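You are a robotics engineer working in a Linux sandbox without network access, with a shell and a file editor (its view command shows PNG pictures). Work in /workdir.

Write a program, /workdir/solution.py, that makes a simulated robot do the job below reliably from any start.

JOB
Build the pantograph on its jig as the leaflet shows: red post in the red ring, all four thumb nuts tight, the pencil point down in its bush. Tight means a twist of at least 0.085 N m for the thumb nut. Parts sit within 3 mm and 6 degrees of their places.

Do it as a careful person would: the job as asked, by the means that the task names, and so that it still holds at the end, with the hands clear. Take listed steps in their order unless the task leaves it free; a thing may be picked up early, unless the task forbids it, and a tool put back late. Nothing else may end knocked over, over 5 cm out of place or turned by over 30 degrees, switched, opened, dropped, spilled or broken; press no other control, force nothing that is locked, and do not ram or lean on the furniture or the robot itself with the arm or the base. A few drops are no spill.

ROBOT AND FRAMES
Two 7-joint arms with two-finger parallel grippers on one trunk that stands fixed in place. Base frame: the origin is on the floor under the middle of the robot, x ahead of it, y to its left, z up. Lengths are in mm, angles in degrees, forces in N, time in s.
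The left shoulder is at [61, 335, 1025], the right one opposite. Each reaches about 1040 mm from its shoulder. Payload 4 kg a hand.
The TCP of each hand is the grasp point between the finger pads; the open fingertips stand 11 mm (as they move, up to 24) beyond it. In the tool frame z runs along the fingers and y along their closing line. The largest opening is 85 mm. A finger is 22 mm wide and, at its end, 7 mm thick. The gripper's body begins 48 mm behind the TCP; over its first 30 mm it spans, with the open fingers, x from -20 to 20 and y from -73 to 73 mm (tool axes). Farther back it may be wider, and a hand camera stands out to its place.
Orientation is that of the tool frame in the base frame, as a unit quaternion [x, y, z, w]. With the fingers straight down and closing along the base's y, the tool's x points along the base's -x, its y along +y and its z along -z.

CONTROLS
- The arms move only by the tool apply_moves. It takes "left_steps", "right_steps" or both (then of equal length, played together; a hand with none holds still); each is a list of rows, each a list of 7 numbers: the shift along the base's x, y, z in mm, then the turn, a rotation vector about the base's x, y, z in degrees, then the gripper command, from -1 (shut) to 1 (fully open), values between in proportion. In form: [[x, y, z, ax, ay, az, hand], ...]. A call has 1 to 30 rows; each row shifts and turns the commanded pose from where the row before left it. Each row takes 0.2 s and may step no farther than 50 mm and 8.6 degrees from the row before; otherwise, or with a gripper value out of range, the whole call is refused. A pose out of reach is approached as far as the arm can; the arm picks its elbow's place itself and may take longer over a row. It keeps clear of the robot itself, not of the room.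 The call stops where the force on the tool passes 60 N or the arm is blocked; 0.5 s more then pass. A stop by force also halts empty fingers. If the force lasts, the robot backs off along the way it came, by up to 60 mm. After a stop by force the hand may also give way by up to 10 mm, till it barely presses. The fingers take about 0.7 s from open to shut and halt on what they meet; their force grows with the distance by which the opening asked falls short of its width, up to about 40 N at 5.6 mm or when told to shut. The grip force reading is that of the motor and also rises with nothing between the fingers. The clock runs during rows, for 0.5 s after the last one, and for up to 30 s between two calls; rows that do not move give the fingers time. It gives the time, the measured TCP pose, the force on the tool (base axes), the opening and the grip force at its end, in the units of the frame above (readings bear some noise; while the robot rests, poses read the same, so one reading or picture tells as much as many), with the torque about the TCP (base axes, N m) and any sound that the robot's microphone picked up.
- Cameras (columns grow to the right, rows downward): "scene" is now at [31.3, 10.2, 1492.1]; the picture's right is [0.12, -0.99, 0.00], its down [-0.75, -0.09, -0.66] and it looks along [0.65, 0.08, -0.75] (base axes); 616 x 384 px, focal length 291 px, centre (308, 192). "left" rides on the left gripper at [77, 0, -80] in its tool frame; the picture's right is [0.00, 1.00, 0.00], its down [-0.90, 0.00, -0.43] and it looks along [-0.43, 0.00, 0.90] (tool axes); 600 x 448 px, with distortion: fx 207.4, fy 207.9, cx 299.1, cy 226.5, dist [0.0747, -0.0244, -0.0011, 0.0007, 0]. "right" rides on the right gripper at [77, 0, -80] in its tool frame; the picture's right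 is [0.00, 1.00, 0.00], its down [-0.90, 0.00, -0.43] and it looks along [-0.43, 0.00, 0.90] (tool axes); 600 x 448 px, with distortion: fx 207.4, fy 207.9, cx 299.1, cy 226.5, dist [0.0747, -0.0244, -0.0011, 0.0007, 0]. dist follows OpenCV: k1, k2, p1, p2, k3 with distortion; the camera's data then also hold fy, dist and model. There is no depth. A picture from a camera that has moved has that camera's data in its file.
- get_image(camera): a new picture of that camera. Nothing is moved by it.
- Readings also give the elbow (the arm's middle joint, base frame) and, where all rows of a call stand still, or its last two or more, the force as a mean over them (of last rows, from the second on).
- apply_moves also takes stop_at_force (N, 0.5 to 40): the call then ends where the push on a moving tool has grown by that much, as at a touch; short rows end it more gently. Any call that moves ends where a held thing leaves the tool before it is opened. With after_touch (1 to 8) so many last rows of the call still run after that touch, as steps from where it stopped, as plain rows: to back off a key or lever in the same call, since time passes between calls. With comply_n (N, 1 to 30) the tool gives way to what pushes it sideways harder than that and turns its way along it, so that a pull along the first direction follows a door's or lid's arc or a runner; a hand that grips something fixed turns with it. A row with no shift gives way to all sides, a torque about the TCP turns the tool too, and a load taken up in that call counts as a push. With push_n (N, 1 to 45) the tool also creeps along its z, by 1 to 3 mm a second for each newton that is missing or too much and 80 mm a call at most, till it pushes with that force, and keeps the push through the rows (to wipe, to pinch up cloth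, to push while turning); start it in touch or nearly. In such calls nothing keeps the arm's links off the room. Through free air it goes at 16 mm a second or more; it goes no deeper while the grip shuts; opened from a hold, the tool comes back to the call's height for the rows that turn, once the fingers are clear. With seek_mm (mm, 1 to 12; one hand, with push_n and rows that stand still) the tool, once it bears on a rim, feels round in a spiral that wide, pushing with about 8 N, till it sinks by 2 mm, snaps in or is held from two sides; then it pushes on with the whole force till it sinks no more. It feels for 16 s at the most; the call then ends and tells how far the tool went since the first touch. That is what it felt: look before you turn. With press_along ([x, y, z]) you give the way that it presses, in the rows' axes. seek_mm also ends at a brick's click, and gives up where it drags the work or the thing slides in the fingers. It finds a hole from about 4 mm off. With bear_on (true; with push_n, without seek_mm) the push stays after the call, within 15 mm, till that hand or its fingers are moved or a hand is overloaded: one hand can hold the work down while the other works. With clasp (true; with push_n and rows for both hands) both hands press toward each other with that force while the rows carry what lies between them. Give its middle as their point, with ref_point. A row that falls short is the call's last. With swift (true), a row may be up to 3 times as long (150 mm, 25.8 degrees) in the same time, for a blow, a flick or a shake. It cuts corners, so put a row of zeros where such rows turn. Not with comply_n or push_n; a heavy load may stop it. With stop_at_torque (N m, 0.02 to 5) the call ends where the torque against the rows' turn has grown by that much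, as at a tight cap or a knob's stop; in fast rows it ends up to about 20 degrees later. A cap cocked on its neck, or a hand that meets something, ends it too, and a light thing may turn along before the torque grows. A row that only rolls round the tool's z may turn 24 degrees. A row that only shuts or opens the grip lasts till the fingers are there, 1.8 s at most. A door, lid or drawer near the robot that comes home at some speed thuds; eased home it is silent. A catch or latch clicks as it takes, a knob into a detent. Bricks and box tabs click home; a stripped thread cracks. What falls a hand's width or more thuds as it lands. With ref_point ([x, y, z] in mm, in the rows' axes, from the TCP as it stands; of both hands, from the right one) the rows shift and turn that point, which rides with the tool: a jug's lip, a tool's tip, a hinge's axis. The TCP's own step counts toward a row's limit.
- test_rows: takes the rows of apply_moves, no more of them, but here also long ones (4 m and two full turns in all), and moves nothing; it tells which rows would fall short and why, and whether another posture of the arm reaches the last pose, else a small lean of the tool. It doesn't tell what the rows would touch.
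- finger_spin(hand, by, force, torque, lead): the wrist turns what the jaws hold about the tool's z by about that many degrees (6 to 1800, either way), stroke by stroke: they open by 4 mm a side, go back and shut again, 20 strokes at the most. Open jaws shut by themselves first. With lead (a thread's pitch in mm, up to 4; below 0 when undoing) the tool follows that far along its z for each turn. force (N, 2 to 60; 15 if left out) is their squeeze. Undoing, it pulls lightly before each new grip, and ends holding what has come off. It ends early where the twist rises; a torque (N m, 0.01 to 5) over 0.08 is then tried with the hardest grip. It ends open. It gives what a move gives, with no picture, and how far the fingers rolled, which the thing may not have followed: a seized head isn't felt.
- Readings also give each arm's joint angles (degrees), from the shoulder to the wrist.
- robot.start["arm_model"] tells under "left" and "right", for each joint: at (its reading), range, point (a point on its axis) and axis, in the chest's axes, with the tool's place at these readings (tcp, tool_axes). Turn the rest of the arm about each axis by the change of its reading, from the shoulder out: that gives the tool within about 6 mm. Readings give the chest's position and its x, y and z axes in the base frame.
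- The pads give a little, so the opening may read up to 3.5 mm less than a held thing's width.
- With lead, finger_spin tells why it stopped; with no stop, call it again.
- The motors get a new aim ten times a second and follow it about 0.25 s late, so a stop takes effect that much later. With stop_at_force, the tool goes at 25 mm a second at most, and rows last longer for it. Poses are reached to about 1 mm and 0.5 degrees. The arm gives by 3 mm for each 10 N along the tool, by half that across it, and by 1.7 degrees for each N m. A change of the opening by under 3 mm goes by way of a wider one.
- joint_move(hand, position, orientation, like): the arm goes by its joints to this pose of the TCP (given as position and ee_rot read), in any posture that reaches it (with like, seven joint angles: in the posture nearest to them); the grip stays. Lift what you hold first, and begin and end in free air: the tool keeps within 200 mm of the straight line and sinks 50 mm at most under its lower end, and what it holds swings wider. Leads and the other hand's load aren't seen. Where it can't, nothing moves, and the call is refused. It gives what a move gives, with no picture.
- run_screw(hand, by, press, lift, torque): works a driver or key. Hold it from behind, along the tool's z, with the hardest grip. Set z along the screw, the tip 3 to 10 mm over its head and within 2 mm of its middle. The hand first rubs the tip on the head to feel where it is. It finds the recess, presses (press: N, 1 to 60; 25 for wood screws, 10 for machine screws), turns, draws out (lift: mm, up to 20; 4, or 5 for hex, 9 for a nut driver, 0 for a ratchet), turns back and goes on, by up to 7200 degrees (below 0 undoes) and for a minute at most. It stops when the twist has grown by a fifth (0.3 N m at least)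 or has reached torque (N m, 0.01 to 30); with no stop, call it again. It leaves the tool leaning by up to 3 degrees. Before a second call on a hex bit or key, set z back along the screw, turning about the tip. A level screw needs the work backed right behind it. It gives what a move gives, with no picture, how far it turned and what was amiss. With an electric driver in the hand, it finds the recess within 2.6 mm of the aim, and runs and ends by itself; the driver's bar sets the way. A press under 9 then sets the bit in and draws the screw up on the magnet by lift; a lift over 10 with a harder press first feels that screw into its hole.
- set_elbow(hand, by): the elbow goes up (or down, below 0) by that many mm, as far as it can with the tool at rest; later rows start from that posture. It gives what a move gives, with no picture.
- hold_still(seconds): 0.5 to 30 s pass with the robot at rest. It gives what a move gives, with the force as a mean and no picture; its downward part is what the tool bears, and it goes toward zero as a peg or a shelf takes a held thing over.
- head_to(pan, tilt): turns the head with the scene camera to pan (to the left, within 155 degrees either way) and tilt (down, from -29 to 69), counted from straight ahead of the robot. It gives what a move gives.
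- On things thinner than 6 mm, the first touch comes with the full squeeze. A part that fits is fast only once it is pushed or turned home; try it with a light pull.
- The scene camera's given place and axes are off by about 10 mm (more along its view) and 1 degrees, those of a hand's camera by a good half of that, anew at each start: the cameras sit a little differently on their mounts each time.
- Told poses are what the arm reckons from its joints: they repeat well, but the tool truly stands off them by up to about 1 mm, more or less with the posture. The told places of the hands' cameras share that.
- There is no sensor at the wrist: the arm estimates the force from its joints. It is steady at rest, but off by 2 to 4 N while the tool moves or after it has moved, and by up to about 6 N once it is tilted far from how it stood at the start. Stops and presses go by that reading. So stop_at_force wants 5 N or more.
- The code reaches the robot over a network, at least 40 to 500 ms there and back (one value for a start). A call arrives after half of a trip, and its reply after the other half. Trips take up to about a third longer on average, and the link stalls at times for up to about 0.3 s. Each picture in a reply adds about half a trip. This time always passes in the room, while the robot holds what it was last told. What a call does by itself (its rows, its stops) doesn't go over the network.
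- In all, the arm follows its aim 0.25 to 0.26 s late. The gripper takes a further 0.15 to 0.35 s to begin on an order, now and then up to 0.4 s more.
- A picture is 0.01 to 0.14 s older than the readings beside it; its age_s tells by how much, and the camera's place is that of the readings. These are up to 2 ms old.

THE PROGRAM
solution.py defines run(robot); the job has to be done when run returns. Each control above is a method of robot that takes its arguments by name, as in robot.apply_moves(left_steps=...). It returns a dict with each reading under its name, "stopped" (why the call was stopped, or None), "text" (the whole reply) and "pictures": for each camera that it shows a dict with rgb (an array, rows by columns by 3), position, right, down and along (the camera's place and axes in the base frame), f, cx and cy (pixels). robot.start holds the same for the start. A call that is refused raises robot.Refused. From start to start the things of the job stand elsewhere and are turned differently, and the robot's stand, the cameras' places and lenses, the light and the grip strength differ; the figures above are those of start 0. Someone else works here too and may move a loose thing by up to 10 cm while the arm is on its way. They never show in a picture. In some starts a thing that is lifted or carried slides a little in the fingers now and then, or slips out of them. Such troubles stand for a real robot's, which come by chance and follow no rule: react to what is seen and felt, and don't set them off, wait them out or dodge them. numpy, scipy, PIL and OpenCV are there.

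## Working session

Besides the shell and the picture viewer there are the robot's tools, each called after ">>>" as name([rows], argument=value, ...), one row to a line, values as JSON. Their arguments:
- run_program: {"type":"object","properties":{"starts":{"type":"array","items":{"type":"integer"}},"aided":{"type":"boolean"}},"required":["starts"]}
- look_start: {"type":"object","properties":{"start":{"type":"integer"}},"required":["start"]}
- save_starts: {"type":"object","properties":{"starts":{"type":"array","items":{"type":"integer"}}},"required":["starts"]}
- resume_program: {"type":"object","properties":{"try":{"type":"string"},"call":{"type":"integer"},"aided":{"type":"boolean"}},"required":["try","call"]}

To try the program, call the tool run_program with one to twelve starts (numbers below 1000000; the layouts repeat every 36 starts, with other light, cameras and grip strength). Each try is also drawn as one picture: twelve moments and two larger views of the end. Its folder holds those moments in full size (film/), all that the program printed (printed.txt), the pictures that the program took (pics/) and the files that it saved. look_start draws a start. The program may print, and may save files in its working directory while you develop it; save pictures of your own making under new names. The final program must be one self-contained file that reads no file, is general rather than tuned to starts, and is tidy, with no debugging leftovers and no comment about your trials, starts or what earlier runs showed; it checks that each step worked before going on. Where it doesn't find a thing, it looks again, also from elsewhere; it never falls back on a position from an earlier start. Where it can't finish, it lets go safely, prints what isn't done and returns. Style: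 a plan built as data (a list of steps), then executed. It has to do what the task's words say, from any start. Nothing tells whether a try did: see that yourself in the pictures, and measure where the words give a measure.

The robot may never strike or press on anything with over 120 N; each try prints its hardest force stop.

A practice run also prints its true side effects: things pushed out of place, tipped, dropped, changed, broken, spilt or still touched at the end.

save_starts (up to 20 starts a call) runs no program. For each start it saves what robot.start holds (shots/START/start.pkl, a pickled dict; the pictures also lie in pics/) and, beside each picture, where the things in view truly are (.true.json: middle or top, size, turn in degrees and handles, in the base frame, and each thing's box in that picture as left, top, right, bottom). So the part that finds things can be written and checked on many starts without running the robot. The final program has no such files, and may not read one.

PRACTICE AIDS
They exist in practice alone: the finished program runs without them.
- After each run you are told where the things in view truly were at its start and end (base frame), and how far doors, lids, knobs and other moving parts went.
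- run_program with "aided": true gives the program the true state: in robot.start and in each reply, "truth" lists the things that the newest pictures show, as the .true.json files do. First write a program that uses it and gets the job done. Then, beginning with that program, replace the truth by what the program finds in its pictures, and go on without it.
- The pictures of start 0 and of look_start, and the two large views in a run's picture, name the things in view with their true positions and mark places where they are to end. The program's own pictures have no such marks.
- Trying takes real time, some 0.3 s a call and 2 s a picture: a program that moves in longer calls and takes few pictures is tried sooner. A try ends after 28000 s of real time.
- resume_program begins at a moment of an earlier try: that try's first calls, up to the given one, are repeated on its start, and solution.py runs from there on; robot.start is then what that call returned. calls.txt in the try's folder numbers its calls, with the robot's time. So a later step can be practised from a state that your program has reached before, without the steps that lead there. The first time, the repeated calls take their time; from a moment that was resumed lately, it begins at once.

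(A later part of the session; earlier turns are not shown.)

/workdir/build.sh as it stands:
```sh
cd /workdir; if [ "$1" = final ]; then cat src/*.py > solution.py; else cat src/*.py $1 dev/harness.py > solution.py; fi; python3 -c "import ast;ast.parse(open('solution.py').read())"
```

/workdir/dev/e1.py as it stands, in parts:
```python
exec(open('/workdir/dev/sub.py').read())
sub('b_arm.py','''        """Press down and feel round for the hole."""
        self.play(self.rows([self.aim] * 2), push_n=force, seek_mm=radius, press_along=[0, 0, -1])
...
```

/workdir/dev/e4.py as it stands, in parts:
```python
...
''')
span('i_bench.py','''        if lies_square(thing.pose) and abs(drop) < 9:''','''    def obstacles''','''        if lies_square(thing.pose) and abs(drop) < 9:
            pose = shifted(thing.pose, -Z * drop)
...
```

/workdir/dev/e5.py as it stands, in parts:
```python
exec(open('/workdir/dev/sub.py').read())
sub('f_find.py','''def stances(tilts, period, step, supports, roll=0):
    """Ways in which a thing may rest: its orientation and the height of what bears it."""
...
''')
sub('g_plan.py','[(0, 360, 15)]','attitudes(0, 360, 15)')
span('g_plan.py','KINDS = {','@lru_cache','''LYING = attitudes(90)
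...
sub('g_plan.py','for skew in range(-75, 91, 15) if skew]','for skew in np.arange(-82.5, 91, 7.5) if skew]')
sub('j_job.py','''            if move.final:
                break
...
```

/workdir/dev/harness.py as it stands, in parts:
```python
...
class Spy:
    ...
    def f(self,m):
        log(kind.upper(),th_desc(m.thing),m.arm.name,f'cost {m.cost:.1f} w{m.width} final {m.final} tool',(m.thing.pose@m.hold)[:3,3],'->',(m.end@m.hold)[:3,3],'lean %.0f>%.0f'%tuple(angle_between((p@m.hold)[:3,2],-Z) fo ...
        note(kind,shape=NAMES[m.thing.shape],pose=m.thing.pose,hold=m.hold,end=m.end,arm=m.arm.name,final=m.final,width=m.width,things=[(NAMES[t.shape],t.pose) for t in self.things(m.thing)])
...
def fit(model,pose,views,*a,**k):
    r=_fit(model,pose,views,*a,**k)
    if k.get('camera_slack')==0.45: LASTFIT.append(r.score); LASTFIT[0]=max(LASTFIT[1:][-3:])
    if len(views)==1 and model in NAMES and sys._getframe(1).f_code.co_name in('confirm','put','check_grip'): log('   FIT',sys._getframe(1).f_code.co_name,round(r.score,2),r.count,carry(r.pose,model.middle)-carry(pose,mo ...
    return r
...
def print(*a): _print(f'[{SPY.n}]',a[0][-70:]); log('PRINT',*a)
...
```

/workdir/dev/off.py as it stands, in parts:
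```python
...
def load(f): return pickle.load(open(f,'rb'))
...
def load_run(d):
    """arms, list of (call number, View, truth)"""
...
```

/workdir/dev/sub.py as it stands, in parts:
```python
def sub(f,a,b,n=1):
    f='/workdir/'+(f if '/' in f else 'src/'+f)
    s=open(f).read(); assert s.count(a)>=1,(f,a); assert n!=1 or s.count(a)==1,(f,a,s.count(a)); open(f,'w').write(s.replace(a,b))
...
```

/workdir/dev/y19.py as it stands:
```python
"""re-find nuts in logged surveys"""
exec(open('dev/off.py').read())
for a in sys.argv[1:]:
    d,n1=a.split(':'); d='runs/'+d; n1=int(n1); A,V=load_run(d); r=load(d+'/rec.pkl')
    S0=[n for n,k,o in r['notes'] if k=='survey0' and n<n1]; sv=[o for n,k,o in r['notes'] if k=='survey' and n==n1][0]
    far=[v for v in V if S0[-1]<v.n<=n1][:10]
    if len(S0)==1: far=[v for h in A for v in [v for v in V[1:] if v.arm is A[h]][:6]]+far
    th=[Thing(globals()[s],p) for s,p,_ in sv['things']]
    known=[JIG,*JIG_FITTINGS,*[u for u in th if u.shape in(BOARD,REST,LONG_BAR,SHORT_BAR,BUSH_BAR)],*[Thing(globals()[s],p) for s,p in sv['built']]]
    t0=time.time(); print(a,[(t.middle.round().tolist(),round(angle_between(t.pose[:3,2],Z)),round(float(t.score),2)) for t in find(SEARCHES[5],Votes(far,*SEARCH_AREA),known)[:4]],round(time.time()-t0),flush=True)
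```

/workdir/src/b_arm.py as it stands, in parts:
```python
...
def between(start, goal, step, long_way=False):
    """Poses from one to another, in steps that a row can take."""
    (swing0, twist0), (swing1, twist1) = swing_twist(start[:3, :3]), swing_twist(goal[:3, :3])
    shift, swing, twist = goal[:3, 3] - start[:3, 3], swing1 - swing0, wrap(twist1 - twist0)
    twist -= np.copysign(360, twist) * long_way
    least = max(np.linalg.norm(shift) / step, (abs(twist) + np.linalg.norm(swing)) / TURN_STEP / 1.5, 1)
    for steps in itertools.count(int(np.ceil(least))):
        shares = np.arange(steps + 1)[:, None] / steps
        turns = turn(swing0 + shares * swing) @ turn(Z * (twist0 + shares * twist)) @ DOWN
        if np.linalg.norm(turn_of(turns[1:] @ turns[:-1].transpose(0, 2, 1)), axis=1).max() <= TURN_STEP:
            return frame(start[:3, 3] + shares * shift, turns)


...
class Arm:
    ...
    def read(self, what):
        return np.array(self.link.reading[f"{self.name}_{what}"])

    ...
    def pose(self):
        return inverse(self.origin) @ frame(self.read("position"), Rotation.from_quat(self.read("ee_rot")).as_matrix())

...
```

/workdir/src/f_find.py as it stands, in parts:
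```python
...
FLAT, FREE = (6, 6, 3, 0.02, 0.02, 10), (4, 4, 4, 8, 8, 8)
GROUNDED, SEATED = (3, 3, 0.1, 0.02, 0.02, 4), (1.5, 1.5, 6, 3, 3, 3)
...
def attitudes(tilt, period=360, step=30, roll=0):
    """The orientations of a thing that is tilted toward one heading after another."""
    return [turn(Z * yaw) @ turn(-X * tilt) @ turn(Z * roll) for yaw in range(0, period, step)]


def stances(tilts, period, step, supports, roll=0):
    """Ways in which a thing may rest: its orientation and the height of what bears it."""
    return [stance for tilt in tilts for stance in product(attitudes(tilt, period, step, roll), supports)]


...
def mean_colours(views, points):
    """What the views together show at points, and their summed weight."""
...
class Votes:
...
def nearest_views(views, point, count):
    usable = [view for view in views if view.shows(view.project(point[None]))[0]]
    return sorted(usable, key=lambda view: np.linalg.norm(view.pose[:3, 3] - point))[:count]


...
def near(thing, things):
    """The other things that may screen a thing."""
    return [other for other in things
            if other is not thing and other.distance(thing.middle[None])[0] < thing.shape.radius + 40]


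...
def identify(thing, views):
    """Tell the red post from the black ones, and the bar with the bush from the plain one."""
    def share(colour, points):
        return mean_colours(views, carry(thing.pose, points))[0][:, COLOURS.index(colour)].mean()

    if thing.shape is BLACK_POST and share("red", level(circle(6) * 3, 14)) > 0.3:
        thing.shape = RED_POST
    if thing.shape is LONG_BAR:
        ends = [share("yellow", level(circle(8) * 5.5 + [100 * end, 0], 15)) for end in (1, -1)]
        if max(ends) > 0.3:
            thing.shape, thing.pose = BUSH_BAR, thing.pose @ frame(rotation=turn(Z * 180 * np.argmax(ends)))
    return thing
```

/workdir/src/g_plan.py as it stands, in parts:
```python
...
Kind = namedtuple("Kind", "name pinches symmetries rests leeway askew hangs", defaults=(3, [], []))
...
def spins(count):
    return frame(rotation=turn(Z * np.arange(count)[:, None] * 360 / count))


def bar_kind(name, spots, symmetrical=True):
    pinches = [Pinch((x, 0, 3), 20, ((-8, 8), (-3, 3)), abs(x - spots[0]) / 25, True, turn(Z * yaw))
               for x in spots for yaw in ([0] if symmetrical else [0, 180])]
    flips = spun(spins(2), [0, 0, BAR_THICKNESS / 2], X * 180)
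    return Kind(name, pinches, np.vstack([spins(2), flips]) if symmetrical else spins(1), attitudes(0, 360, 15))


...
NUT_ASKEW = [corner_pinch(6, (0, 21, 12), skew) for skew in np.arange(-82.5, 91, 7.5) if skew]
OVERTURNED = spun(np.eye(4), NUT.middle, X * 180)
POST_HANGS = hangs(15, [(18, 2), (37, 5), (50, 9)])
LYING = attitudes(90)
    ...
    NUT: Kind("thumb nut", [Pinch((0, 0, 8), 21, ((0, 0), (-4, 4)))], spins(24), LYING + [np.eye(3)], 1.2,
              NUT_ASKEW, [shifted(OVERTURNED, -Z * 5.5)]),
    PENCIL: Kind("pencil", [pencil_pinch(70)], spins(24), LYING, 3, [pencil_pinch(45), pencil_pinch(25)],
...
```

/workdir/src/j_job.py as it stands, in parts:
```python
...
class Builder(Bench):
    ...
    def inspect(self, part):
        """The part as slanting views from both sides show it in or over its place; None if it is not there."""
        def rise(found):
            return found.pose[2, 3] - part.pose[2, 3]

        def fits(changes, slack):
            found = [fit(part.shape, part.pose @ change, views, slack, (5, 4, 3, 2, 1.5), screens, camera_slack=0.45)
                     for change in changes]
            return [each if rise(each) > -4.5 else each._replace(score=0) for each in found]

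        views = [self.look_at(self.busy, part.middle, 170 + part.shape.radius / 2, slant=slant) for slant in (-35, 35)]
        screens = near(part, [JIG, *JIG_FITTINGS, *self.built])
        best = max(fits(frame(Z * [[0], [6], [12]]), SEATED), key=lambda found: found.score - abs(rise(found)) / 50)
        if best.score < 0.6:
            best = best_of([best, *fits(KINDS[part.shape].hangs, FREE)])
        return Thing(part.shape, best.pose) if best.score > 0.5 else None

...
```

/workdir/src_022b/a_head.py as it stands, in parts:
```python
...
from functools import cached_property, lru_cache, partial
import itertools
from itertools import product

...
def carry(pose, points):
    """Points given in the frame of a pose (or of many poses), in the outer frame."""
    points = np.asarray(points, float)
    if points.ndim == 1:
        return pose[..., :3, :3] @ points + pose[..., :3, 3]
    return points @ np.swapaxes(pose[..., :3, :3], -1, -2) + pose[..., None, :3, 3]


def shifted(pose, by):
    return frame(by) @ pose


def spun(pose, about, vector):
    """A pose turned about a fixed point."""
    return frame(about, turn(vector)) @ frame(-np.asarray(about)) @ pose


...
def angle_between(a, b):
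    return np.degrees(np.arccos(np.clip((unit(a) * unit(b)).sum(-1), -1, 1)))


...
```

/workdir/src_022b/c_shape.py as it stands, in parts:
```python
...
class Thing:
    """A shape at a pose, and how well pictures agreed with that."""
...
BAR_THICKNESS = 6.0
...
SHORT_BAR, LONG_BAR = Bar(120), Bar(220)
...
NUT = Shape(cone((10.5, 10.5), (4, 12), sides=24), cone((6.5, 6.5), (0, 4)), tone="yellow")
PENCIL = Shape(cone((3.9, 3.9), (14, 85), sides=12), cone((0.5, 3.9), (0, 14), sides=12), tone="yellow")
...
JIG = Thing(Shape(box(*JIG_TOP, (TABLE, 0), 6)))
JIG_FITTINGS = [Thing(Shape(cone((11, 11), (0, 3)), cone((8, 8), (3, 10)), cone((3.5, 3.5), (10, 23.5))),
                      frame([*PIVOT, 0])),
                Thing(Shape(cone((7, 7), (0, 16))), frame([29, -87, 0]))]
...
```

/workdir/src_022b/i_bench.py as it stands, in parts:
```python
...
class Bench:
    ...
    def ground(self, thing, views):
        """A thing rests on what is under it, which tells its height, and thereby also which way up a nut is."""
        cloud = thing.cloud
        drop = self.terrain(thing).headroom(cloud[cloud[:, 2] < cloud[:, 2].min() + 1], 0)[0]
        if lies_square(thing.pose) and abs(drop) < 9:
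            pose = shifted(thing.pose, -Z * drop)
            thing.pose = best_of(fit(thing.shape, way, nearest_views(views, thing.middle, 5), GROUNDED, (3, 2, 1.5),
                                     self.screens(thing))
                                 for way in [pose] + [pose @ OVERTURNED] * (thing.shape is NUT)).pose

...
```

```bash
cd /workdir && cat > dev/y21.py <<'E'
"""pencil: the found way round against the other"""
exec(open('dev/off.py').read())
FL=spun(np.eye(4),PENCIL.middle,X*180)
for d in sys.argv[1:]:
    d='runs/'+d
    r=load(d+'/rec.pkl'); A,V=load_run(d)
    S0=[n for n,k,o in r['notes'] if k=='survey0']; S1=[(n,o) for n,k,o in r['notes'] if k=='survey']; out=[]
    for n0,(n1,sv) in zip(S0,S1):
        far=[v for v in V if n0<v.n<=n1][:10]
        th=[Thing(globals()[s],p) for s,p,_ in sv['things']]; allt=[JIG,*JIG_FITTINGS,*th,*[Thing(globals()[s],p) for s,p in sv['built']]]
        for t in th:
            if t.shape is not PENCIL or angle_between(t.pose[:3,2],Z)<20: continue
            vs=nearest_views(far,t.middle,5)
            F=[fit(PENCIL,P,vs,FLAT,(5,4,3,2,1.5),near(t,allt)) for P in (t.pose,t.pose@FL)]
            out.append('%d:%.2f/%.2f(%+d)'%(n1,F[0].score,F[1].score,np.sign(t.pose[0,2])))
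    for n,k,o in r['notes']:
        if k=='offset' and o['shape']=='PENCIL' and o['r']==0:
            vs=[v for v in V if v.n<=n][-2:]; part=Thing(PENCIL,o['pose']); sc=near(part,[JIG,*JIG_FITTINGS,*[Thing(globals()[s],p) for s,p in o['built']]])
            out.append('inspect %.2f/%.2f'%tuple(fit(PENCIL,P,vs,SEATED,(5,4,3,2,1.5),sc,camera_slack=.45).score for P in(part.pose,part.pose@FL)))
    print(d[5:],*out,flush=True)
E
python3 dev/y21.py 024_start40 025_start40 027_start40 024_start53 024_start50 024_start47 023_start84 022_start66 020_start70 2>&1 | tail -12
```

```text
024_start40 574:0.75/0.46(+1) 601:0.53/0.73(+1) 628:0.57/0.59(+1) 661:0.78/0.54(+1) 688:0.59/0.55(+1) 715:0.56/0.65(+1) 742:0.71/0.55(-1)
025_start40 21:0.77/0.47(+1) 53:0.83/0.74(+1) 84:0.61/0.63(-1) 117:0.87/0.72(+1) 149:0.79/0.67(+1) 181:0.79/0.68(+1) 213:0.82/0.70(+1) 245:0.81/0.71(+1)
027_start40 21:0.77/0.47(+1) 53:0.78/0.66(+1) 87:0.84/0.69(+1) inspect 0.75/0.66
024_start53 591:0.89/0.75(-1) inspect 0.73/0.63
024_start50 683:0.93/0.81(-1) inspect 0.72/0.66
024_start47 inspect 0.75/0.62
023_start84 inspect 0.70/0.62
022_start66 inspect 0.69/0.63
020_start70
```

```bash
cd /workdir && python3 - <<'E'
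s=open('dev/y21.py').read()
s=s.replace("out.append('%d:%.2f/%.2f(%+d)'%(n1,F[0].score,F[1].score,np.sign(t.pose[0,2])))","sh=lambda z:mean_colours(far,carry(t.pose,Z*np.array(z)[:,None]))[0][:,2].mean(); out.append('%d:%.2f/%.2f(%+d)'%(n1,sh([2,4,6,8,10]),sh([83,81,79,77,75]),np.sign(t.pose[0,2])))")
s=s.replace("            F=[fit","            #F=[fit").replace("k=='offset'","k=='xx'")
open('dev/y22.py','w').write(s)
E
python3 dev/y22.py 024_start40 025_start40 027_start40 024_start53 024_start50 2>&1 | tail -12
```

```text
024_start40 574:0.00/0.41(+1) 601:0.01/0.39(+1) 628:0.03/0.16(+1) 661:0.00/0.35(+1) 688:0.01/0.44(+1) 715:0.00/0.47(+1) 742:0.45/0.04(-1)
025_start40 21:0.00/0.35(+1) 53:0.00/0.31(+1) 84:0.00/0.56(-1) 117:0.00/0.47(+1) 149:0.13/0.48(+1) 181:0.15/0.42(+1) 213:0.11/0.65(+1) 245:0.08/0.71(+1)
027_start40 21:0.00/0.36(+1) 53:0.05/0.37(+1) 87:0.01/0.83(+1)
024_start53 591:0.14/1.00(-1)
024_start50 683:0.47/1.00(-1)
```

```bash
cd /workdir && sed -e 's/FL=spun(np.eye(4),PENCIL.middle,X\*180)/FL=spun(np.eye(4),Z*float(os.environ["ZZ"]),X*180)/' -e "s/k=='offset'/k=='xx'/" -e 's/FLAT,(5,4,3,2,1.5)/GROUNDED,(3,2,1.5)/' dev/y21.py > dev/y23.py; for z in 49.5 46; do ZZ=$z python3 dev/y23.py 025_start40 027_start40 024_start53 024_start50; done
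```

```text
025_start40 21:0.77/0.75(+1) 53:0.82/0.75(+1) 84:0.74/0.80(-1) 117:0.86/0.80(+1) 149:0.77/0.78(+1) 181:0.77/0.77(+1) 213:0.78/0.73(+1) 245:0.80/0.74(+1)
027_start40 21:0.78/0.77(+1) 53:0.79/0.78(+1) 87:0.81/0.66(+1)
024_start53 591:0.89/0.76(-1)
024_start50 683:0.93/0.86(-1)
025_start40 21:0.77/0.71(+1) 53:0.82/0.75(+1) 84:0.74/0.78(-1) 117:0.86/0.74(+1) 149:0.77/0.78(+1) 181:0.77/0.77(+1) 213:0.78/0.69(+1) 245:0.80/0.71(+1)
027_start40 21:0.78/0.73(+1) 53:0.79/0.72(+1) 87:0.81/0.64(+1)
024_start53 591:0.89/0.74(-1)
024_start50 683:0.93/0.80(-1)
```

```bash
cd /workdir && cat > dev/y24.py <<'E'
"""yellow shares along a pencil, in inspections and surveys"""
exec(open('dev/off.py').read())
for d in sorted(sum((glob.glob(f'runs/{p}_*') for p in sys.argv[1:]),[])):
    r=load(d+'/rec.pkl'); N=[(n,o) for n,k,o in r['notes'] if k=='offset' and o['shape']=='PENCIL' and o['r']==0]
    if not N: continue
    A,V=load_run(d); out=[]
    for n,o in N:
        vs=[v for v in V if v.n<=n][-2:]; sc=near(Thing(PENCIL,o['pose']),[JIG,*JIG_FITTINGS,*[Thing(globals()[s],p) for s,p in o['built']]])
        P=fit(PENCIL,o['pose'],vs,SEATED,(5,4,3,2,1.5),sc,camera_slack=.45).pose
        sh=lambda z,vs=vs,P=P:mean_colours(vs,carry(P,Z*np.array(z)[:,None]))[0][:,2].mean()
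        out.append('%.2f/%.2f'%(sh(range(74,83,2)),sh(range(50,70,2))))
    n1,sv=[(n,o) for n,k,o in r['notes'] if k=='survey'][0]; far=[v for v in V if v.n<=n1][1:]
    for s,P,_ in sv['things']:
        if s=='PENCIL': out.append('s%.2f/%.2f'%(sh(range(74,83,2),far,P),sh(range(50,70,2),far,P)))
    print(d[-2:]+':',*out,end='  ',flush=True)
E
python3 dev/y24.py 020 021 022 023 024
```

```text
63: 1.00/1.00 s0.83/1.00  70: 1.00/1.00 s0.86/0.89  74: 1.00/1.00 s0.93/1.00  79: 1.00/1.00 s0.80/1.00  83: 1.00/1.00 s0.80/0.93  66: 1.00/1.00 s0.96/1.00  75: 1.00/1.00 s0.94/1.00  78: 1.00/1.00 s0.93/1.00  84: 1.00/1.00 s0.98/1.00  85: 1.00/1.00 s0.78/1.00  86: 1.00/1.00 s0.92/1.00  90: 1.00/1.00 s1.00/1.00  92: 1.00/1.00 s0.95/1.00  94: 1.00/1.00 s0.96/1.00  81: 1.00/1.00 s0.97/1.00  84: 1.00/1.00 s0.98/1.00  91: 1.00/1.00 s0.97/1.00  93: 1.00/1.00 s0.91/1.00  37: 1.00/1.00 s1.00/1.00  43: 1.00/1.00 s0.78/1.00  47: 1.00/1.00 s0.87/1.00  50: 1.00/1.00 s0.93/1.00  53: 1.00/1.00 s0.95/1.00  
```

```bash
cd /workdir && cat > /tmp/e.py <<'E'
exec(open('/workdir/dev/sub.py').read())
sub('f_find.py','''    """Tell the red post from the black ones, and the bar with the bush from the plain one."""''',
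'''    """Tell the red post from the black ones, the bar with the bush from the plain one, and the pencil's ends apart."""''')
sub('f_find.py','''    if thing.shape is LONG_BAR:
        ends =''','''    if thing.shape is PENCIL:
        shaft = Z * np.arange(0, 9, 2)[:, None]
        if share("yellow", shaft + Z * 74) < 0.6 * share("yellow", shaft + Z * 55):
            thing.pose = thing.pose @ overturned(PENCIL)
    if thing.shape is LONG_BAR:
        ends =''')
sub('f_find.py','''def stances(''','''def overturned(shape):
    """The pose, in its own frame, of a part that is turned end for end."""
    return spun(np.eye(4), shape.middle, X * 180)


def stances(''')
sub('g_plan.py','OVERTURNED = spun(np.eye(4), NUT.middle, X * 180)\n','')
sub('g_plan.py','[shifted(OVERTURNED, -Z * 5.5)]','[shifted(overturned(NUT), -Z * 5.5)]')
sub('g_plan.py','flips = spun(spins(2), [0, 0, BAR_THICKNESS / 2], X * 180)\n    return Kind(name, pinches, np.vstack([spins(2), flips]) if symmetrical else spins(1), attitudes(0, 360, 15))',
 'symmetries = np.vstack([spins(2), spins(2) @ overturned(LONG_BAR)]) if symmetrical else spins(1)\n    return Kind(name, pinches, symmetries, attitudes(0, 360, 15))')
sub('i_bench.py','[pose @ OVERTURNED]','[pose @ overturned(NUT)]')
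sub('j_job.py','return Thing(part.shape, best.pose) if best.score > 0.5 else None','return identify(Thing(part.shape, best.pose), views) if best.score > 0.5 else None')
E
python3 /tmp/e.py; grep -n "OVERTURNED" src/*.py; echo 'OVERTURNED=overturned(NUT)' >> dev/off.py; python3 dev/y19.py 024_start40:742 024_start40:574 027_start40:87 024_start53:591 024_start50:683; python3 dev/mock.py 6 12
```

```text
024_start40:742 [([87.0, -135.0, -12.0], 90, 0.71)] 10
024_start40:574 [([87.0, -135.0, -13.0], 90, 0.76)] 8
027_start40:87 [([82.0, -101.0, 5.0], 90, 0.84)] 9
024_start53:591 [([61.0, -167.0, 10.0], 62, 0.88)] 9
024_start50:683 [([192.0, -221.0, 31.0], 26, 0.94)] 8
start 6 The pantograph is built.
   sim 1007s calls 362 pics 71 strain 0.74 cpu 50
start 12 The pantograph is built.
   sim 1023s calls 365 pics 80 strain 0.40 cpu 60
```

```bash
cd /workdir && bash build.sh final && python3 - <<'E'
import ast,re,collections
s=open('solution.py').read(); t=ast.parse(s)
uses=collections.Counter([n.id for n in ast.walk(t) if isinstance(n,ast.Name) and isinstance(n.ctx,ast.Load)]+[n.attr for n in ast.walk(t) if isinstance(n,ast.Attribute) and isinstance(n.ctx,ast.Load)])
defs=[n.name for n in ast.walk(t) if isinstance(n,(ast.FunctionDef,ast.ClassDef))]+[n.id for n in ast.walk(t) if isinstance(n,ast.Name) and isinstance(n.ctx,ast.Store)]+[n.attr for n in ast.walk(t) if isinstance(n,ast.Attribute) and isinstance(n.ctx,ast.Store)]+[a.asname or a.name for n in ast.walk(t) if isinstance(n,(ast.Import,ast.ImportFrom)) for a in n.names]
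print('unused',sorted({d for d in defs if not uses[d]}))
for f in ast.walk(t):
    if isinstance(f,ast.FunctionDef):
        L={n.id for n in ast.walk(f) if isinstance(n,ast.Name) and isinstance(n.ctx,ast.Load)}
        u=[a.arg for a in f.args.args if a.arg not in L and a.arg!='self']+[n.id for n in ast.walk(f) if isinstance(n,ast.Name) and isinstance(n.ctx,ast.Store) and n.id not in L and n.id!='_']
        if u: print(f.name,u)
print([i+1 for i,l in enumerate(s.split('\n')) if len(l)>120], s.count('\n'))
print(re.findall(r'.*(?:truth|debug|start \d|trial|run \d).*',s))
E
grep -n "" solution.py | awk 'length>126' | cut -c1-140; tail -c 200 solution.py | cat -A | tail -3
```

```text
unused ['_', 'run']
contours ['eye']
[] 1740
[]
    except Trouble as trouble:$
        print(f"Taking the hands away: {trouble}.")$
    print(f"Not done: {'; '.join(task.words for task in undone)}." if undone else "The pantograph is built.")$
```

```bash
cd /workdir && python3 - <<'E'
exec(open('/workdir/dev/sub.py').read())
sub('a_head.py','import itertools\n','')
sub('b_arm.py','for steps in itertools.count(int(np.ceil(least))):','for steps in range(int(np.ceil(least)), 1000):')
E
grep -n itertools src/*.py; cp -r src src_028; bash build.sh final; python3 dev/mock.py 9; md5sum solution.py
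```

```text
src/a_head.py:11:from itertools import product
start 9     RED_POST l5.3(w6 25>25 @161,80,t57) 105
    RED_POST l1.7(w14 27>30v) 156
    BLACK_POST l0.7(w14 15>15) 189
    BLACK_POST r1.3(w14 15>15) 215
    BLACK_POST r0.5(w14  8> 8) 247
    LONG_BAR l0.1(w20  0> 0) 273
Trying to lay the plain long bar on the pivot, the left post and the far post: the plain long bar does not sit in its place.
Trying to lay the plain long bar on the pivot, the left post and the far post: no loose plain long bar is to be seen.
    SHORT_BAR l0.0(w20  0> 0) 388
    SHORT_BAR l0.2(w20  0> 0) 415
    BUSH_BAR l1.0(w20  0> 0) 442
    NUT r0.0(w21  0> 0) 472
    NUT l0.1(w21  8> 8) 599
    NUT r0.1(w21  8> 8) 727
    NUT l0.3(w21 15>15) 859
    PENCIL r0.2(w8 15>15) 1065
The pantograph is built.
   sim 1103s calls 395 pics 104 strain 0.58 cpu 79
42e5e8d4f7a77d77d4b071f17264a641  solution.py
```

>>> run_program(starts=[100,101,102,103,104,105,106,107,108,109,110,111])

```text
start 100: the program ran to its end; ended at 1374 s after 462 calls; force stops 0; side effects: none; picture: runs/028_start100/film.png
truly, at the start (base frame, mm): black post middle [536.0, 35.0, 742.0], turned -13.0 degrees; black post middle [749.0, -223.0, 758.0], turned -155.0 degrees; black post middle [631.0, -294.0, 758.0], turned -41.0 degrees; red tracer post middle [558.0, -239.0, 742.0], turned 46.0 degrees; plain long bar middle [684.0, 339.0, 752.0], turned -180.0 degrees; short bar middle [684.0, 293.0, 752.0], turned -180.0 degrees; short bar middle [684.0, 247.0, 752.0], turned -180.0 degrees; long bar with bush middle [729.0, 473.0, 745.0], turned 135.0 degrees; short yellow pencil middle [793.0, -138.0, 782.0], turned -90.0 degrees; thumb nut middle [594.0, -111.0, 761.0], turned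 -90.0 degrees; thumb nut middle [644.0, -111.0, 761.0], turned -90.0 degrees; thumb nut middle [694.0, -111.0, 761.0], turned -90.0 degrees; thumb nut middle [744.0, -111.0, 761.0], turned -90.0 degrees; bar rest middle [684.0, 316.0, 742.0], turned -90.0 degrees; fittings board middle [694.0, -136.0, 748.0], turned -90.0 degrees
truly, at the end (base frame, mm): black post middle [684.0, 18.0, 762.0], turned 87.0 degrees; black post middle [769.0, 71.0, 762.0], turned -3.0 degrees; plain long bar middle [684.0, 125.0, 766.0], turned 148.0 degrees; short bar middle [642.0, 44.0, 766.0], turned 148.0 degrees; short bar middle [641.0, 98.0, 772.0], turned -148.0 degrees; long bar with bush middle [684.0, 19.0, 779.0], turned -148.0 degrees; short yellow pencil middle [599.0, -35.0, 795.0], turned -70.0 degrees; thumb nut middle [684.0, 124.0, 782.0], turned -64.0 degrees; thumb nut middle [769.0, 71.0, 782.0], turned -79.0 degrees; thumb nut middle [600.0, 71.0, 782.0], turned -77.0 degrees; thumb nut middle [684.0, 18.0, 782.0], turned -78.0 degrees; bar rest middle [684.0, 316.0, 742.0], turned -90.0 degrees
The pantograph is built.

start 101: the program ran to its end; ended at 1420 s after 448 calls; force stops 0; side effects: none; picture: runs/028_start101/film.png
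truly, at the start (base frame, mm): black post middle [560.0, -64.0, 758.0], turned -126.0 degrees; black post middle [821.0, -241.0, 758.0], turned -19.0 degrees; black post middle [795.0, -207.0, 758.0], turned 82.0 degrees; red tracer post middle [565.0, -221.0, 742.0], turned 16.0 degrees; plain long bar middle [680.0, 378.0, 752.0], turned -161.0 degrees; short bar middle [696.0, 335.0, 752.0], turned -161.0 degrees; short bar middle [711.0, 291.0, 752.0], turned -161.0 degrees; long bar with bush middle [673.0, 424.0, 759.0], turned -161.0 degrees; short yellow pencil middle [787.0, -134.0, 782.0], turned -85.0 degrees; thumb nut middle [587.0, -124.0, 761.0], turned -85.0 degrees; thumb nut middle [637.0, -120.0, 761.0], turned -85.0 degrees; thumb nut middle [686.0, -115.0, 761.0], turned -85.0 degrees; thumb nut middle [736.0, -111.0, 761.0], turned -85.0 degrees; fittings board middle [689.0, -140.0, 748.0], turned -85.0 degrees
truly, at the end (base frame, mm): black post middle [769.0, 71.0, 762.0], turned -93.0 degrees; black post middle [684.0, 18.0, 762.0], turned 87.0 degrees; plain long bar middle [684.0, 124.0, 766.0], turned 148.0 degrees; short bar middle [642.0, 45.0, 766.0], turned 148.0 degrees; short bar middle [642.0, 98.0, 772.0], turned -148.0 degrees; long bar with bush middle [684.0, 19.0, 779.0], turned -148.0 degrees; short yellow pencil middle [599.0, -34.0, 795.0], turned -68.0 degrees; thumb nut middle [684.0, 124.0, 782.0], turned -60.0 degrees; thumb nut middle [769.0, 71.0, 782.0], turned -66.0 degrees; thumb nut middle [600.0, 71.0, 782.0], turned -74.0 degrees; thumb nut middle [684.0, 18.0, 782.0], turned -75.0 degrees; bar rest middle [688.0, 357.0, 742.0], turned -71.0 degrees
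The pantograph is built.

start 102: the program ran to its end; ended at 1368 s after 530 calls; force stops 0; side effects: none; picture: runs/028_start102/film.png
truly, at the start (base frame, mm): black post middle [546.0, -24.0, 758.0], turned -81.0 degrees; black post middle [617.0, -355.0, 758.0], turned 91.0 degrees; black post middle [684.0, -319.0, 758.0], turned -21.0 degrees; red tracer post middle [555.0, -95.0, 742.0], turned 48.0 degrees; plain long bar middle [698.0, 292.0, 752.0], turned -171.0 degrees; short bar middle [705.0, 247.0, 752.0], turned -171.0 degrees; short bar middle [712.0, 201.0, 752.0], turned -171.0 degrees; long bar with bush middle [699.0, 339.0, 759.0], turned -171.0 degrees; short yellow pencil middle [793.0, -208.0, 782.0], turned -90.0 degrees; thumb nut middle [595.0, -181.0, 761.0], turned -90.0 degrees; thumb nut middle [645.0, -181.0, 761.0], turned -90.0 degrees; thumb nut middle [695.0, -181.0, 761.0], turned -90.0 degrees; thumb nut middle [745.0, -181.0, 761.0], turned -90.0 degrees; fittings board middle [695.0, -206.0, 748.0], turned -90.0 degrees
truly, at the end (base frame, mm): black post middle [685.0, -52.0, 762.0], turned 87.0 degrees; black post middle [769.0, 1.0, 762.0], turned -3.0 degrees; plain long bar middle [684.0, 54.0, 766.0], turned 148.0 degrees; short bar middle [642.0, -26.0, 766.0], turned 148.0 degrees; short bar middle [642.0, 27.0, 772.0], turned -148.0 degrees; long bar with bush middle [685.0, -52.0, 779.0], turned -148.0 degrees; short yellow pencil middle [600.0, -106.0, 795.0], turned -80.0 degrees; thumb nut middle [685.0, -52.0, 782.0], turned -78.0 degrees; thumb nut middle [600.0, 1.0, 782.0], turned -78.0 degrees; thumb nut middle [684.0, 54.0, 782.0], turned -79.0 degrees; thumb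 nut middle [769.0, 1.0, 782.0], turned -73.0 degrees; bar rest middle [701.0, 270.0, 742.0], turned -81.0 degrees; fittings board middle [694.0, -207.0, 748.0], turned -90.0 degrees
The pantograph is built.

start 103: the program ran to its end; ended at 1182 s after 454 calls; force stops 0; side effects: none; picture: runs/028_start103/film.png
truly, at the start (base frame, mm): black post middle [639.0, -226.0, 758.0], turned -23.0 degrees; black post middle [486.0, -27.0, 758.0], turned -48.0 degrees; black post middle [492.0, 46.0, 758.0], turned 87.0 degrees; red tracer post middle [546.0, -235.0, 742.0], turned -7.0 degrees; plain long bar middle [631.0, 380.0, 752.0], turned -161.0 degrees; short bar middle [646.0, 336.0, 752.0], turned -161.0 degrees; short bar middle [661.0, 293.0, 752.0], turned -161.0 degrees; long bar with bush middle [623.0, 426.0, 759.0], turned -161.0 degrees; short yellow pencil middle [723.0, -138.0, 782.0], turned -90.0 degrees; thumb nut middle [524.0, -111.0, 761.0], turned -90.0 degrees; thumb nut middle [574.0, -111.0, 761.0], turned -90.0 degrees; thumb nut middle [624.0, -111.0, 761.0], turned -90.0 degrees; thumb nut middle [674.0, -111.0, 761.0], turned -90.0 degrees; fittings board middle [624.0, -136.0, 748.0], turned -90.0 degrees; bar rest middle [638.0, 358.0, 742.0], turned -71.0 degrees
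truly, at the end (base frame, mm): black post middle [614.0, 18.0, 762.0], turned -3.0 degrees; black post middle [698.0, 71.0, 762.0], turned 87.0 degrees; plain long bar middle [613.0, 124.0, 766.0], turned 148.0 degrees; short bar middle [571.0, 45.0, 766.0], turned 148.0 degrees; short bar middle [571.0, 98.0, 772.0], turned -148.0 degrees; long bar with bush middle [613.0, 18.0, 779.0], turned -148.0 degrees; short yellow pencil middle [528.0, -35.0, 795.0], turned -70.0 degrees; thumb nut middle [529.0, 71.0, 782.0], turned -79.0 degrees; thumb nut middle [614.0, 124.0, 782.0], turned -63.0 degrees; thumb nut middle [614.0, 18.0, 782.0], turned -79.0 degrees; thumb nut middle [698.0, 71.0, 782.0], turned -77.0 degrees; bar rest middle [638.0, 358.0, 742.0], turned -71.0 degrees; fittings board middle [623.0, -136.0, 748.0], turned -90.0 degrees
The pantograph is built.

start 104: the program ran to its end; ended at 1336 s after 531 calls; force stops 0; side effects: none; picture: runs/028_start104/film.png
truly, at the start (base frame, mm): black post middle [729.0, -71.0, 758.0], turned -42.0 degrees; black post middle [734.0, -292.0, 758.0], turned -62.0 degrees; black post middle [829.0, -233.0, 758.0], turned -67.0 degrees; red tracer post middle [591.0, -257.0, 742.0], turned 121.0 degrees; plain long bar middle [697.0, 380.0, 752.0], turned -163.0 degrees; short bar middle [711.0, 336.0, 752.0], turned -163.0 degrees; short bar middle [725.0, 292.0, 752.0], turned -163.0 degrees; long bar with bush middle [691.0, 426.0, 759.0], turned -163.0 degrees; short yellow pencil middle [793.0, -138.0, 782.0], turned -90.0 degrees; thumb nut middle [594.0, -111.0, 761.0], turned -90.0 degrees; thumb nut middle [644.0, -111.0, 761.0], turned -90.0 degrees; thumb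 nut middle [694.0, -111.0, 761.0], turned -90.0 degrees; thumb nut middle [744.0, -111.0, 761.0], turned -90.0 degrees; fittings board middle [694.0, -136.0, 748.0], turned -90.0 degrees
truly, at the end (base frame, mm): black post middle [769.0, 71.0, 762.0], turned -3.0 degrees; black post middle [684.0, 18.0, 762.0], turned 87.0 degrees; plain long bar middle [684.0, 124.0, 766.0], turned 148.0 degrees; short bar middle [642.0, 44.0, 766.0], turned 148.0 degrees; short bar middle [641.0, 98.0, 772.0], turned -148.0 degrees; long bar with bush middle [685.0, 18.0, 779.0], turned -148.0 degrees; short yellow pencil middle [599.0, -35.0, 795.0], turned -80.0 degrees; thumb nut middle [684.0, 124.0, 782.0], turned -63.0 degrees; thumb nut middle [600.0, 71.0, 782.0], turned -80.0 degrees; thumb nut middle [769.0, 71.0, 782.0], turned -77.0 degrees; thumb nut middle [684.0, 18.0, 782.0], turned -78.0 degrees; bar rest middle [704.0, 358.0, 742.0], turned -73.0 degrees
The pantograph is built.

start 105: the program ran to its end; ended at 1213 s after 466 calls; force stops 0; side effects: none; picture: runs/028_start105/film.png
truly, at the start (base frame, mm): black post middle [663.0, -271.0, 758.0], turned -103.0 degrees; black post middle [559.0, 16.0, 758.0], turned 15.0 degrees; black post middle [568.0, -286.0, 758.0], turned 111.0 degrees; red tracer post middle [595.0, -187.0, 742.0], turned -53.0 degrees; plain long bar middle [687.0, 364.0, 752.0], turned 172.0 degrees; short bar middle [681.0, 319.0, 752.0], turned 172.0 degrees; short bar middle [675.0, 273.0, 752.0], turned 172.0 degrees; long bar with bush middle [701.0, 409.0, 759.0], turned 172.0 degrees; short yellow pencil middle [788.0, -137.0, 782.0], turned -96.0 degrees; thumb nut middle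 [593.0, -89.0, 761.0], turned -96.0 degrees; thumb nut middle [643.0, -94.0, 761.0], turned -96.0 degrees; thumb nut middle [692.0, -100.0, 761.0], turned -96.0 degrees; thumb nut middle [742.0, -105.0, 761.0], turned -96.0 degrees; fittings board middle [690.0, -124.0, 748.0], turned -96.0 degrees
truly, at the end (base frame, mm): black post middle [769.0, 71.0, 762.0], turned -3.0 degrees; black post middle [684.0, 18.0, 762.0], turned 87.0 degrees; plain long bar middle [684.0, 125.0, 766.0], turned 148.0 degrees; short bar middle [642.0, 98.0, 772.0], turned -148.0 degrees; short bar middle [642.0, 45.0, 766.0], turned 148.0 degrees; long bar with bush middle [685.0, 19.0, 779.0], turned -148.0 degrees; short yellow pencil middle [599.0, -34.0, 795.0], turned -77.0 degrees; thumb nut middle [600.0, 71.0, 782.0], turned -84.0 degrees; thumb nut middle [684.0, 124.0, 782.0], turned -84.0 degrees; thumb nut middle [769.0, 71.0, 782.0], turned -85.0 degrees; thumb nut middle [684.0, 18.0, 782.0], turned -87.0 degrees; bar rest middle [684.0, 342.0, 742.0], turned -98.0 degrees
The pantograph is built.

start 106: the program ran to its end; ended at 1373 s after 551 calls; force stops 0; side effects: none; picture: runs/028_start106/film.png
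truly, at the start (base frame, mm): black post middle [488.0, 184.0, 758.0], turned -145.0 degrees; black post middle [571.0, -228.0, 758.0], turned -123.0 degrees; black post middle [494.0, 7.0, 758.0], turned -3.0 degrees; red tracer post middle [705.0, -283.0, 742.0], turned -70.0 degrees; plain long bar middle [624.0, 364.0, 752.0], turned -172.0 degrees; short bar middle [630.0, 318.0, 752.0], turned -172.0 degrees; short bar middle [637.0, 273.0, 752.0], turned -172.0 degrees; long bar with bush middle [626.0, 410.0, 759.0], turned -172.0 degrees; short yellow pencil middle [723.0, -138.0, 782.0], turned -90.0 degrees; thumb nut middle [524.0, -111.0, 761.0], turned -90.0 degrees; thumb nut middle [574.0, -111.0, 761.0], turned -90.0 degrees; thumb nut middle [624.0, -111.0, 761.0], turned -90.0 degrees; thumb nut middle [674.0, -111.0, 761.0], turned -90.0 degrees; fittings board middle [624.0, -136.0, 748.0], turned -90.0 degrees; bar rest middle [627.0, 341.0, 742.0], turned -82.0 degrees
truly, at the end (base frame, mm): black post middle [699.0, 71.0, 762.0], turned -93.0 degrees; black post middle [614.0, 18.0, 762.0], turned -3.0 degrees; plain long bar middle [614.0, 124.0, 766.0], turned 148.0 degrees; short bar middle [571.0, 45.0, 766.0], turned 148.0 degrees; short bar middle [572.0, 98.0, 772.0], turned -148.0 degrees; long bar with bush middle [613.0, 19.0, 779.0], turned -148.0 degrees; short yellow pencil middle [528.0, -34.0, 795.0], turned -75.0 degrees; thumb nut middle [529.0, 71.0, 782.0], turned -78.0 degrees; thumb nut middle [614.0, 124.0, 782.0], turned -74.0 degrees; thumb nut middle [699.0, 71.0, 782.0], turned 103.0 degrees; thumb nut middle [614.0, 18.0, 782.0], turned -78.0 degrees; bar rest middle [627.0, 341.0, 742.0], turned -82.0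 degrees; fittings board middle [624.0, -136.0, 748.0], turned -90.0 degrees
Trying to screw a thumb nut tight on the ring post: stopped in row 9 (right hand): the held thing left the tool; the commanded pose is now the measured one.
The pantograph is built.

start 107: the program ran to its end; ended at 1212 s after 484 calls; force stops 0; side effects: none; picture: runs/028_start107/film.png
truly, at the start (base frame, mm): black post middle [489.0, -40.0, 758.0], turned -130.0 degrees; black post middle [568.0, -262.0, 758.0], turned 13.0 degrees; black post middle [705.0, -245.0, 758.0], turned 90.0 degrees; red tracer post middle [610.0, -249.0, 742.0], turned 153.0 degrees; plain long bar middle [624.0, 388.0, 752.0], turned -165.0 degrees; short bar middle [636.0, 343.0, 752.0], turned -165.0 degrees; short bar middle [648.0, 299.0, 752.0], turned -165.0 degrees; long bar with bush middle [620.0, 434.0, 759.0], turned -165.0 degrees; short yellow pencil middle [723.0, -138.0, 782.0], turned -90.0 degrees; thumb nut middle [524.0, -111.0, 761.0], turned -90.0 degrees; thumb nut middle [574.0, -111.0, 761.0], turned -90.0 degrees; thumb nut middle [624.0, -111.0, 761.0], turned -90.0 degrees; thumb nut middle [674.0, -111.0, 761.0], turned -90.0 degrees; fittings board middle [624.0, -136.0, 748.0], turned -90.0 degrees; bar rest middle [630.0, 366.0, 742.0], turned -75.0 degrees; leaflet middle [848.0, 106.0, 868.0], turned -90.0 degrees
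truly, at the end (base frame, mm): black post middle [699.0, 71.0, 762.0], turned -93.0 degrees; black post middle [614.0, 18.0, 762.0], turned 87.0 degrees; plain long bar middle [614.0, 124.0, 766.0], turned 148.0 degrees; short bar middle [571.0, 45.0, 766.0], turned 148.0 degrees; short bar middle [571.0, 98.0, 772.0], turned -148.0 degrees; long bar with bush middle [614.0, 19.0, 779.0], turned -148.0 degrees; short yellow pencil middle [528.0, -34.0, 795.0], turned -73.0 degrees; thumb nut middle [529.0, 71.0, 782.0], turned -79.0 degrees; thumb nut middle [614.0, 124.0, 782.0], turned -73.0 degrees; thumb nut middle [699.0, 71.0, 782.0], turned -76.0 degrees; thumb nut middle [614.0, 18.0, 782.0], turned -78.0 degrees; bar rest middle [630.0, 366.0, 742.0], turned -75.0 degrees; fittings board middle [624.0, -136.0, 748.0], turned -90.0 degrees
The pantograph is built.

start 108: the program ran to its end; ended at 1306 s after 482 calls; force stops 0; side effects: none; picture: runs/028_start108/film.png
truly, at the start (base frame, mm): black post middle [697.0, -283.0, 758.0], turned -75.0 degrees; black post middle [814.0, -196.0, 758.0], turned -178.0 degrees; black post middle [618.0, -70.0, 758.0], turned -61.0 degrees; red tracer post middle [617.0, -266.0, 742.0], turned -170.0 degrees; plain long bar middle [696.0, 370.0, 752.0], turned -173.0 degrees; short bar middle [701.0, 324.0, 752.0], turned -173.0 degrees; short bar middle [706.0, 278.0, 752.0], turned -173.0 degrees; long bar with bush middle [698.0, 416.0, 759.0], turned -173.0 degrees; short yellow pencil middle [784.0, -158.0, 782.0], turned -89.0 degrees; thumb nut middle [585.0, -135.0, 761.0], turned -89.0 degrees; thumb nut middle [635.0, -134.0, 761.0], turned -89.0 degrees; thumb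 nut middle [685.0, -133.0, 761.0], turned -89.0 degrees; thumb nut middle [735.0, -132.0, 761.0], turned -89.0 degrees; bar rest middle [698.0, 347.0, 742.0], turned -83.0 degrees; fittings board middle [685.0, -158.0, 748.0], turned -89.0 degrees
truly, at the end (base frame, mm): black post middle [769.0, 71.0, 762.0], turned -3.0 degrees; black post middle [684.0, 18.0, 762.0], turned 177.0 degrees; plain long bar middle [684.0, 125.0, 766.0], turned 148.0 degrees; short bar middle [642.0, 45.0, 766.0], turned 148.0 degrees; short bar middle [641.0, 98.0, 772.0], turned -148.0 degrees; long bar with bush middle [685.0, 19.0, 779.0], turned -148.0 degrees; short yellow pencil middle [600.0, -35.0, 795.0], turned -77.0 degrees; thumb nut middle [684.0, 124.0, 782.0], turned -61.0 degrees; thumb nut middle [684.0, 18.0, 782.0], turned -78.0 degrees; thumb nut middle [600.0, 71.0, 782.0], turned -79.0 degrees; thumb nut middle [769.0, 71.0, 782.0], turned -75.0 degrees; bar rest middle [698.0, 347.0, 742.0], turned -83.0 degrees
The pantograph is built.

start 109: the program ran to its end; ended at 1495 s after 507 calls; force stops 0; side effects: none; picture: runs/028_start109/film.png
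truly, at the start (base frame, mm): black post middle [743.0, -263.0, 758.0], turned -20.0 degrees; black post middle [614.0, -241.0, 758.0], turned 36.0 degrees; black post middle [616.0, -68.0, 758.0], turned 150.0 degrees; red tracer post middle [690.0, -207.0, 742.0], turned -20.0 degrees; plain long bar middle [704.0, 366.0, 752.0], turned 175.0 degrees; short bar middle [700.0, 320.0, 752.0], turned 175.0 degrees; short bar middle [697.0, 274.0, 752.0], turned 175.0 degrees; long bar with bush middle [716.0, 411.0, 759.0], turned 175.0 degrees; short yellow pencil middle [793.0, -138.0, 782.0], turned -90.0 degrees; thumb nut middle [594.0, -111.0, 761.0], turned -90.0 degrees; thumb nut middle [644.0, -111.0, 761.0], turned -90.0 degrees; thumb nut middle [694.0, -111.0, 761.0], turned -90.0 degrees; thumb nut middle [744.0, -111.0, 761.0], turned -90.0 degrees; fittings board middle [694.0, -136.0, 748.0], turned -90.0 degrees; bar rest middle [702.0, 343.0, 742.0], turned -95.0 degrees
truly, at the end (base frame, mm): black post middle [769.0, 71.0, 762.0], turned 88.0 degrees; black post middle [684.0, 18.0, 762.0], turned 87.0 degrees; plain long bar middle [684.0, 125.0, 766.0], turned 148.0 degrees; short bar middle [641.0, 98.0, 772.0], turned -148.0 degrees; short bar middle [642.0, 45.0, 766.0], turned 148.0 degrees; long bar with bush middle [685.0, 19.0, 779.0], turned -148.0 degrees; short yellow pencil middle [600.0, -35.0, 795.0], turned -75.0 degrees; thumb nut middle [684.0, 124.0, 782.0], turned -63.0 degrees; thumb nut middle [769.0, 71.0, 782.0], turned -76.0 degrees; thumb nut middle [600.0, 71.0, 782.0], turned -76.0 degrees; thumb nut middle [684.0, 18.0, 782.0], turned -79.0 degrees; bar rest middle [702.0, 343.0, 742.0], turned -95.0 degrees
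The pantograph is built.

start 110: the program ran to its end; ended at 1191 s after 445 calls; force stops 0; side effects: none; picture: runs/028_start110/film.png
truly, at the start (base frame, mm): black post middle [765.0, -195.0, 758.0], turned -78.0 degrees; black post middle [571.0, 2.0, 758.0], turned 52.0 degrees; black post middle [734.0, -162.0, 758.0], turned 163.0 degrees; red tracer post middle [545.0, -199.0, 742.0], turned 80.0 degrees; plain long bar middle [697.0, 445.0, 752.0], turned -179.0 degrees; short bar middle [697.0, 399.0, 752.0], turned -179.0 degrees; short bar middle [698.0, 353.0, 752.0], turned -179.0 degrees; long bar with bush middle [704.0, 491.0, 759.0], turned -179.0 degrees; short yellow pencil middle [793.0, -67.0, 782.0], turned -90.0 degrees; thumb nut middle [594.0, -40.0, 761.0], turned -90.0 degrees; thumb nut middle [644.0, -40.0, 761.0], turned -90.0 degrees; thumb nut middle [694.0, -40.0, 761.0], turned -90.0 degrees; thumb nut middle [744.0, -40.0, 761.0], turned -90.0 degrees; fittings board middle [694.0, -65.0, 748.0], turned -90.0 degrees
truly, at the end (base frame, mm): black post middle [684.0, 89.0, 762.0], turned -3.0 degrees; black post middle [769.0, 142.0, 762.0], turned 177.0 degrees; plain long bar middle [684.0, 196.0, 766.0], turned 148.0 degrees; short bar middle [642.0, 169.0, 772.0], turned -148.0 degrees; short bar middle [642.0, 116.0, 766.0], turned 148.0 degrees; long bar with bush middle [685.0, 89.0, 779.0], turned -148.0 degrees; short yellow pencil middle [600.0, 36.0, 795.0], turned -79.0 degrees; thumb nut middle [600.0, 142.0, 782.0], turned -79.0 degrees; thumb nut middle [684.0, 195.0, 782.0], turned -75.0 degrees; thumb nut middle [684.0, 89.0, 782.0], turned -76.0 degrees; thumb nut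 middle [769.0, 142.0, 782.0], turned -79.0 degrees; bar rest middle [697.0, 422.0, 742.0], turned -89.0 degrees
The pantograph is built.

start 111: the program ran to its end; ended at 1764 s after 669 calls; force stops 0; side effects: none; picture: runs/028_start111/film.png
truly, at the start (base frame, mm): black post middle [677.0, -78.0, 752.0], turned 169.0 degrees; black post middle [738.0, -289.0, 758.0], turned -128.0 degrees; black post middle [686.0, -239.0, 758.0], turned 175.0 degrees; red tracer post middle [613.0, -292.0, 742.0], turned -171.0 degrees; plain long bar middle [696.0, 388.0, 752.0], turned -173.0 degrees; short bar middle [702.0, 342.0, 752.0], turned -173.0 degrees; short bar middle [708.0, 297.0, 752.0], turned -173.0 degrees; long bar with bush middle [698.0, 434.0, 759.0], turned -173.0 degrees; short yellow pencil middle [784.0, -145.0, 782.0], turned -96.0 degrees; thumb nut middle [589.0, -97.0, 761.0], turned -96.0 degrees; thumb nut middle [639.0, -103.0, 761.0], turned -96.0 degrees; thumb nut middle [689.0, -108.0, 761.0], turned -96.0 degrees; thumb nut middle [738.0, -113.0, 761.0], turned -96.0 degrees; fittings board middle [686.0, -133.0, 748.0], turned -96.0 degrees; bar rest middle [699.0, 365.0, 742.0], turned -83.0 degrees; leaflet middle [919.0, 106.0, 868.0], turned -90.0 degrees
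truly, at the end (base frame, mm): black post middle [684.0, 18.0, 762.0], turned -3.0 degrees; black post middle [769.0, 71.0, 762.0], turned -93.0 degrees; plain long bar middle [684.0, 125.0, 766.0], turned 148.0 degrees; short bar middle [642.0, 45.0, 766.0], turned 147.0 degrees; short bar middle [641.0, 98.0, 772.0], turned -148.0 degrees; long bar with bush middle [685.0, 19.0, 779.0], turned -148.0 degrees; short yellow pencil middle [599.0, -34.0, 795.0], turned -82.0 degrees; thumb nut middle [600.0, 71.0, 782.0], turned -86.0 degrees; thumb nut middle [684.0, 124.0, 782.0], turned -85.0 degrees; thumb nut middle [684.0, 18.0, 782.0], turned -85.0 degrees; thumb nut middle [769.0, 71.0, 782.0], turned -82.0 degrees; bar rest middle [699.0, 363.0, 742.0], turned -82.0 degrees
Trying to set the red post in the red ring: the red post is no longer where it was.
Trying to set the red post in the red ring: the red post is not rightly between the fingers.
Trying to set the red post in the red ring: the red post is not rightly between the fingers.
Trying to set a black post in the right pocket: the black post does not sit in its place.
The pantograph is built.
```

```bash
cd /workdir; ls runs/028_start111/pics | tail -4; ls runs/028_start111/pics | wc -l; python3 - <<'E'
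import cv2,glob,numpy as np
ims=[]
for s in range(100,112):
    f=sorted(glob.glob(f'runs/028_start{s}/pics/*.png'),key=lambda p:int(p.split('/')[-1].split('_')[0]))
    f=[p for p in f if 'scene' not in p]
    im=cv2.imread(f[-1]); a=cv2.imread(f[-2])
    im=im if True else a
    im=cv2.resize(im,(420,314),interpolation=cv2.INTER_AREA); cv2.putText(im,str(s),(5,20),0,.6,(0,255,255),2); ims.append(im)
cv2.imwrite('m.png',np.vstack([np.hstack(ims[i:i+3]) for i in range(0,12,3)]))
E
```

```text
722_right.json
722_right.png
724_right.json
724_right.png
276
```

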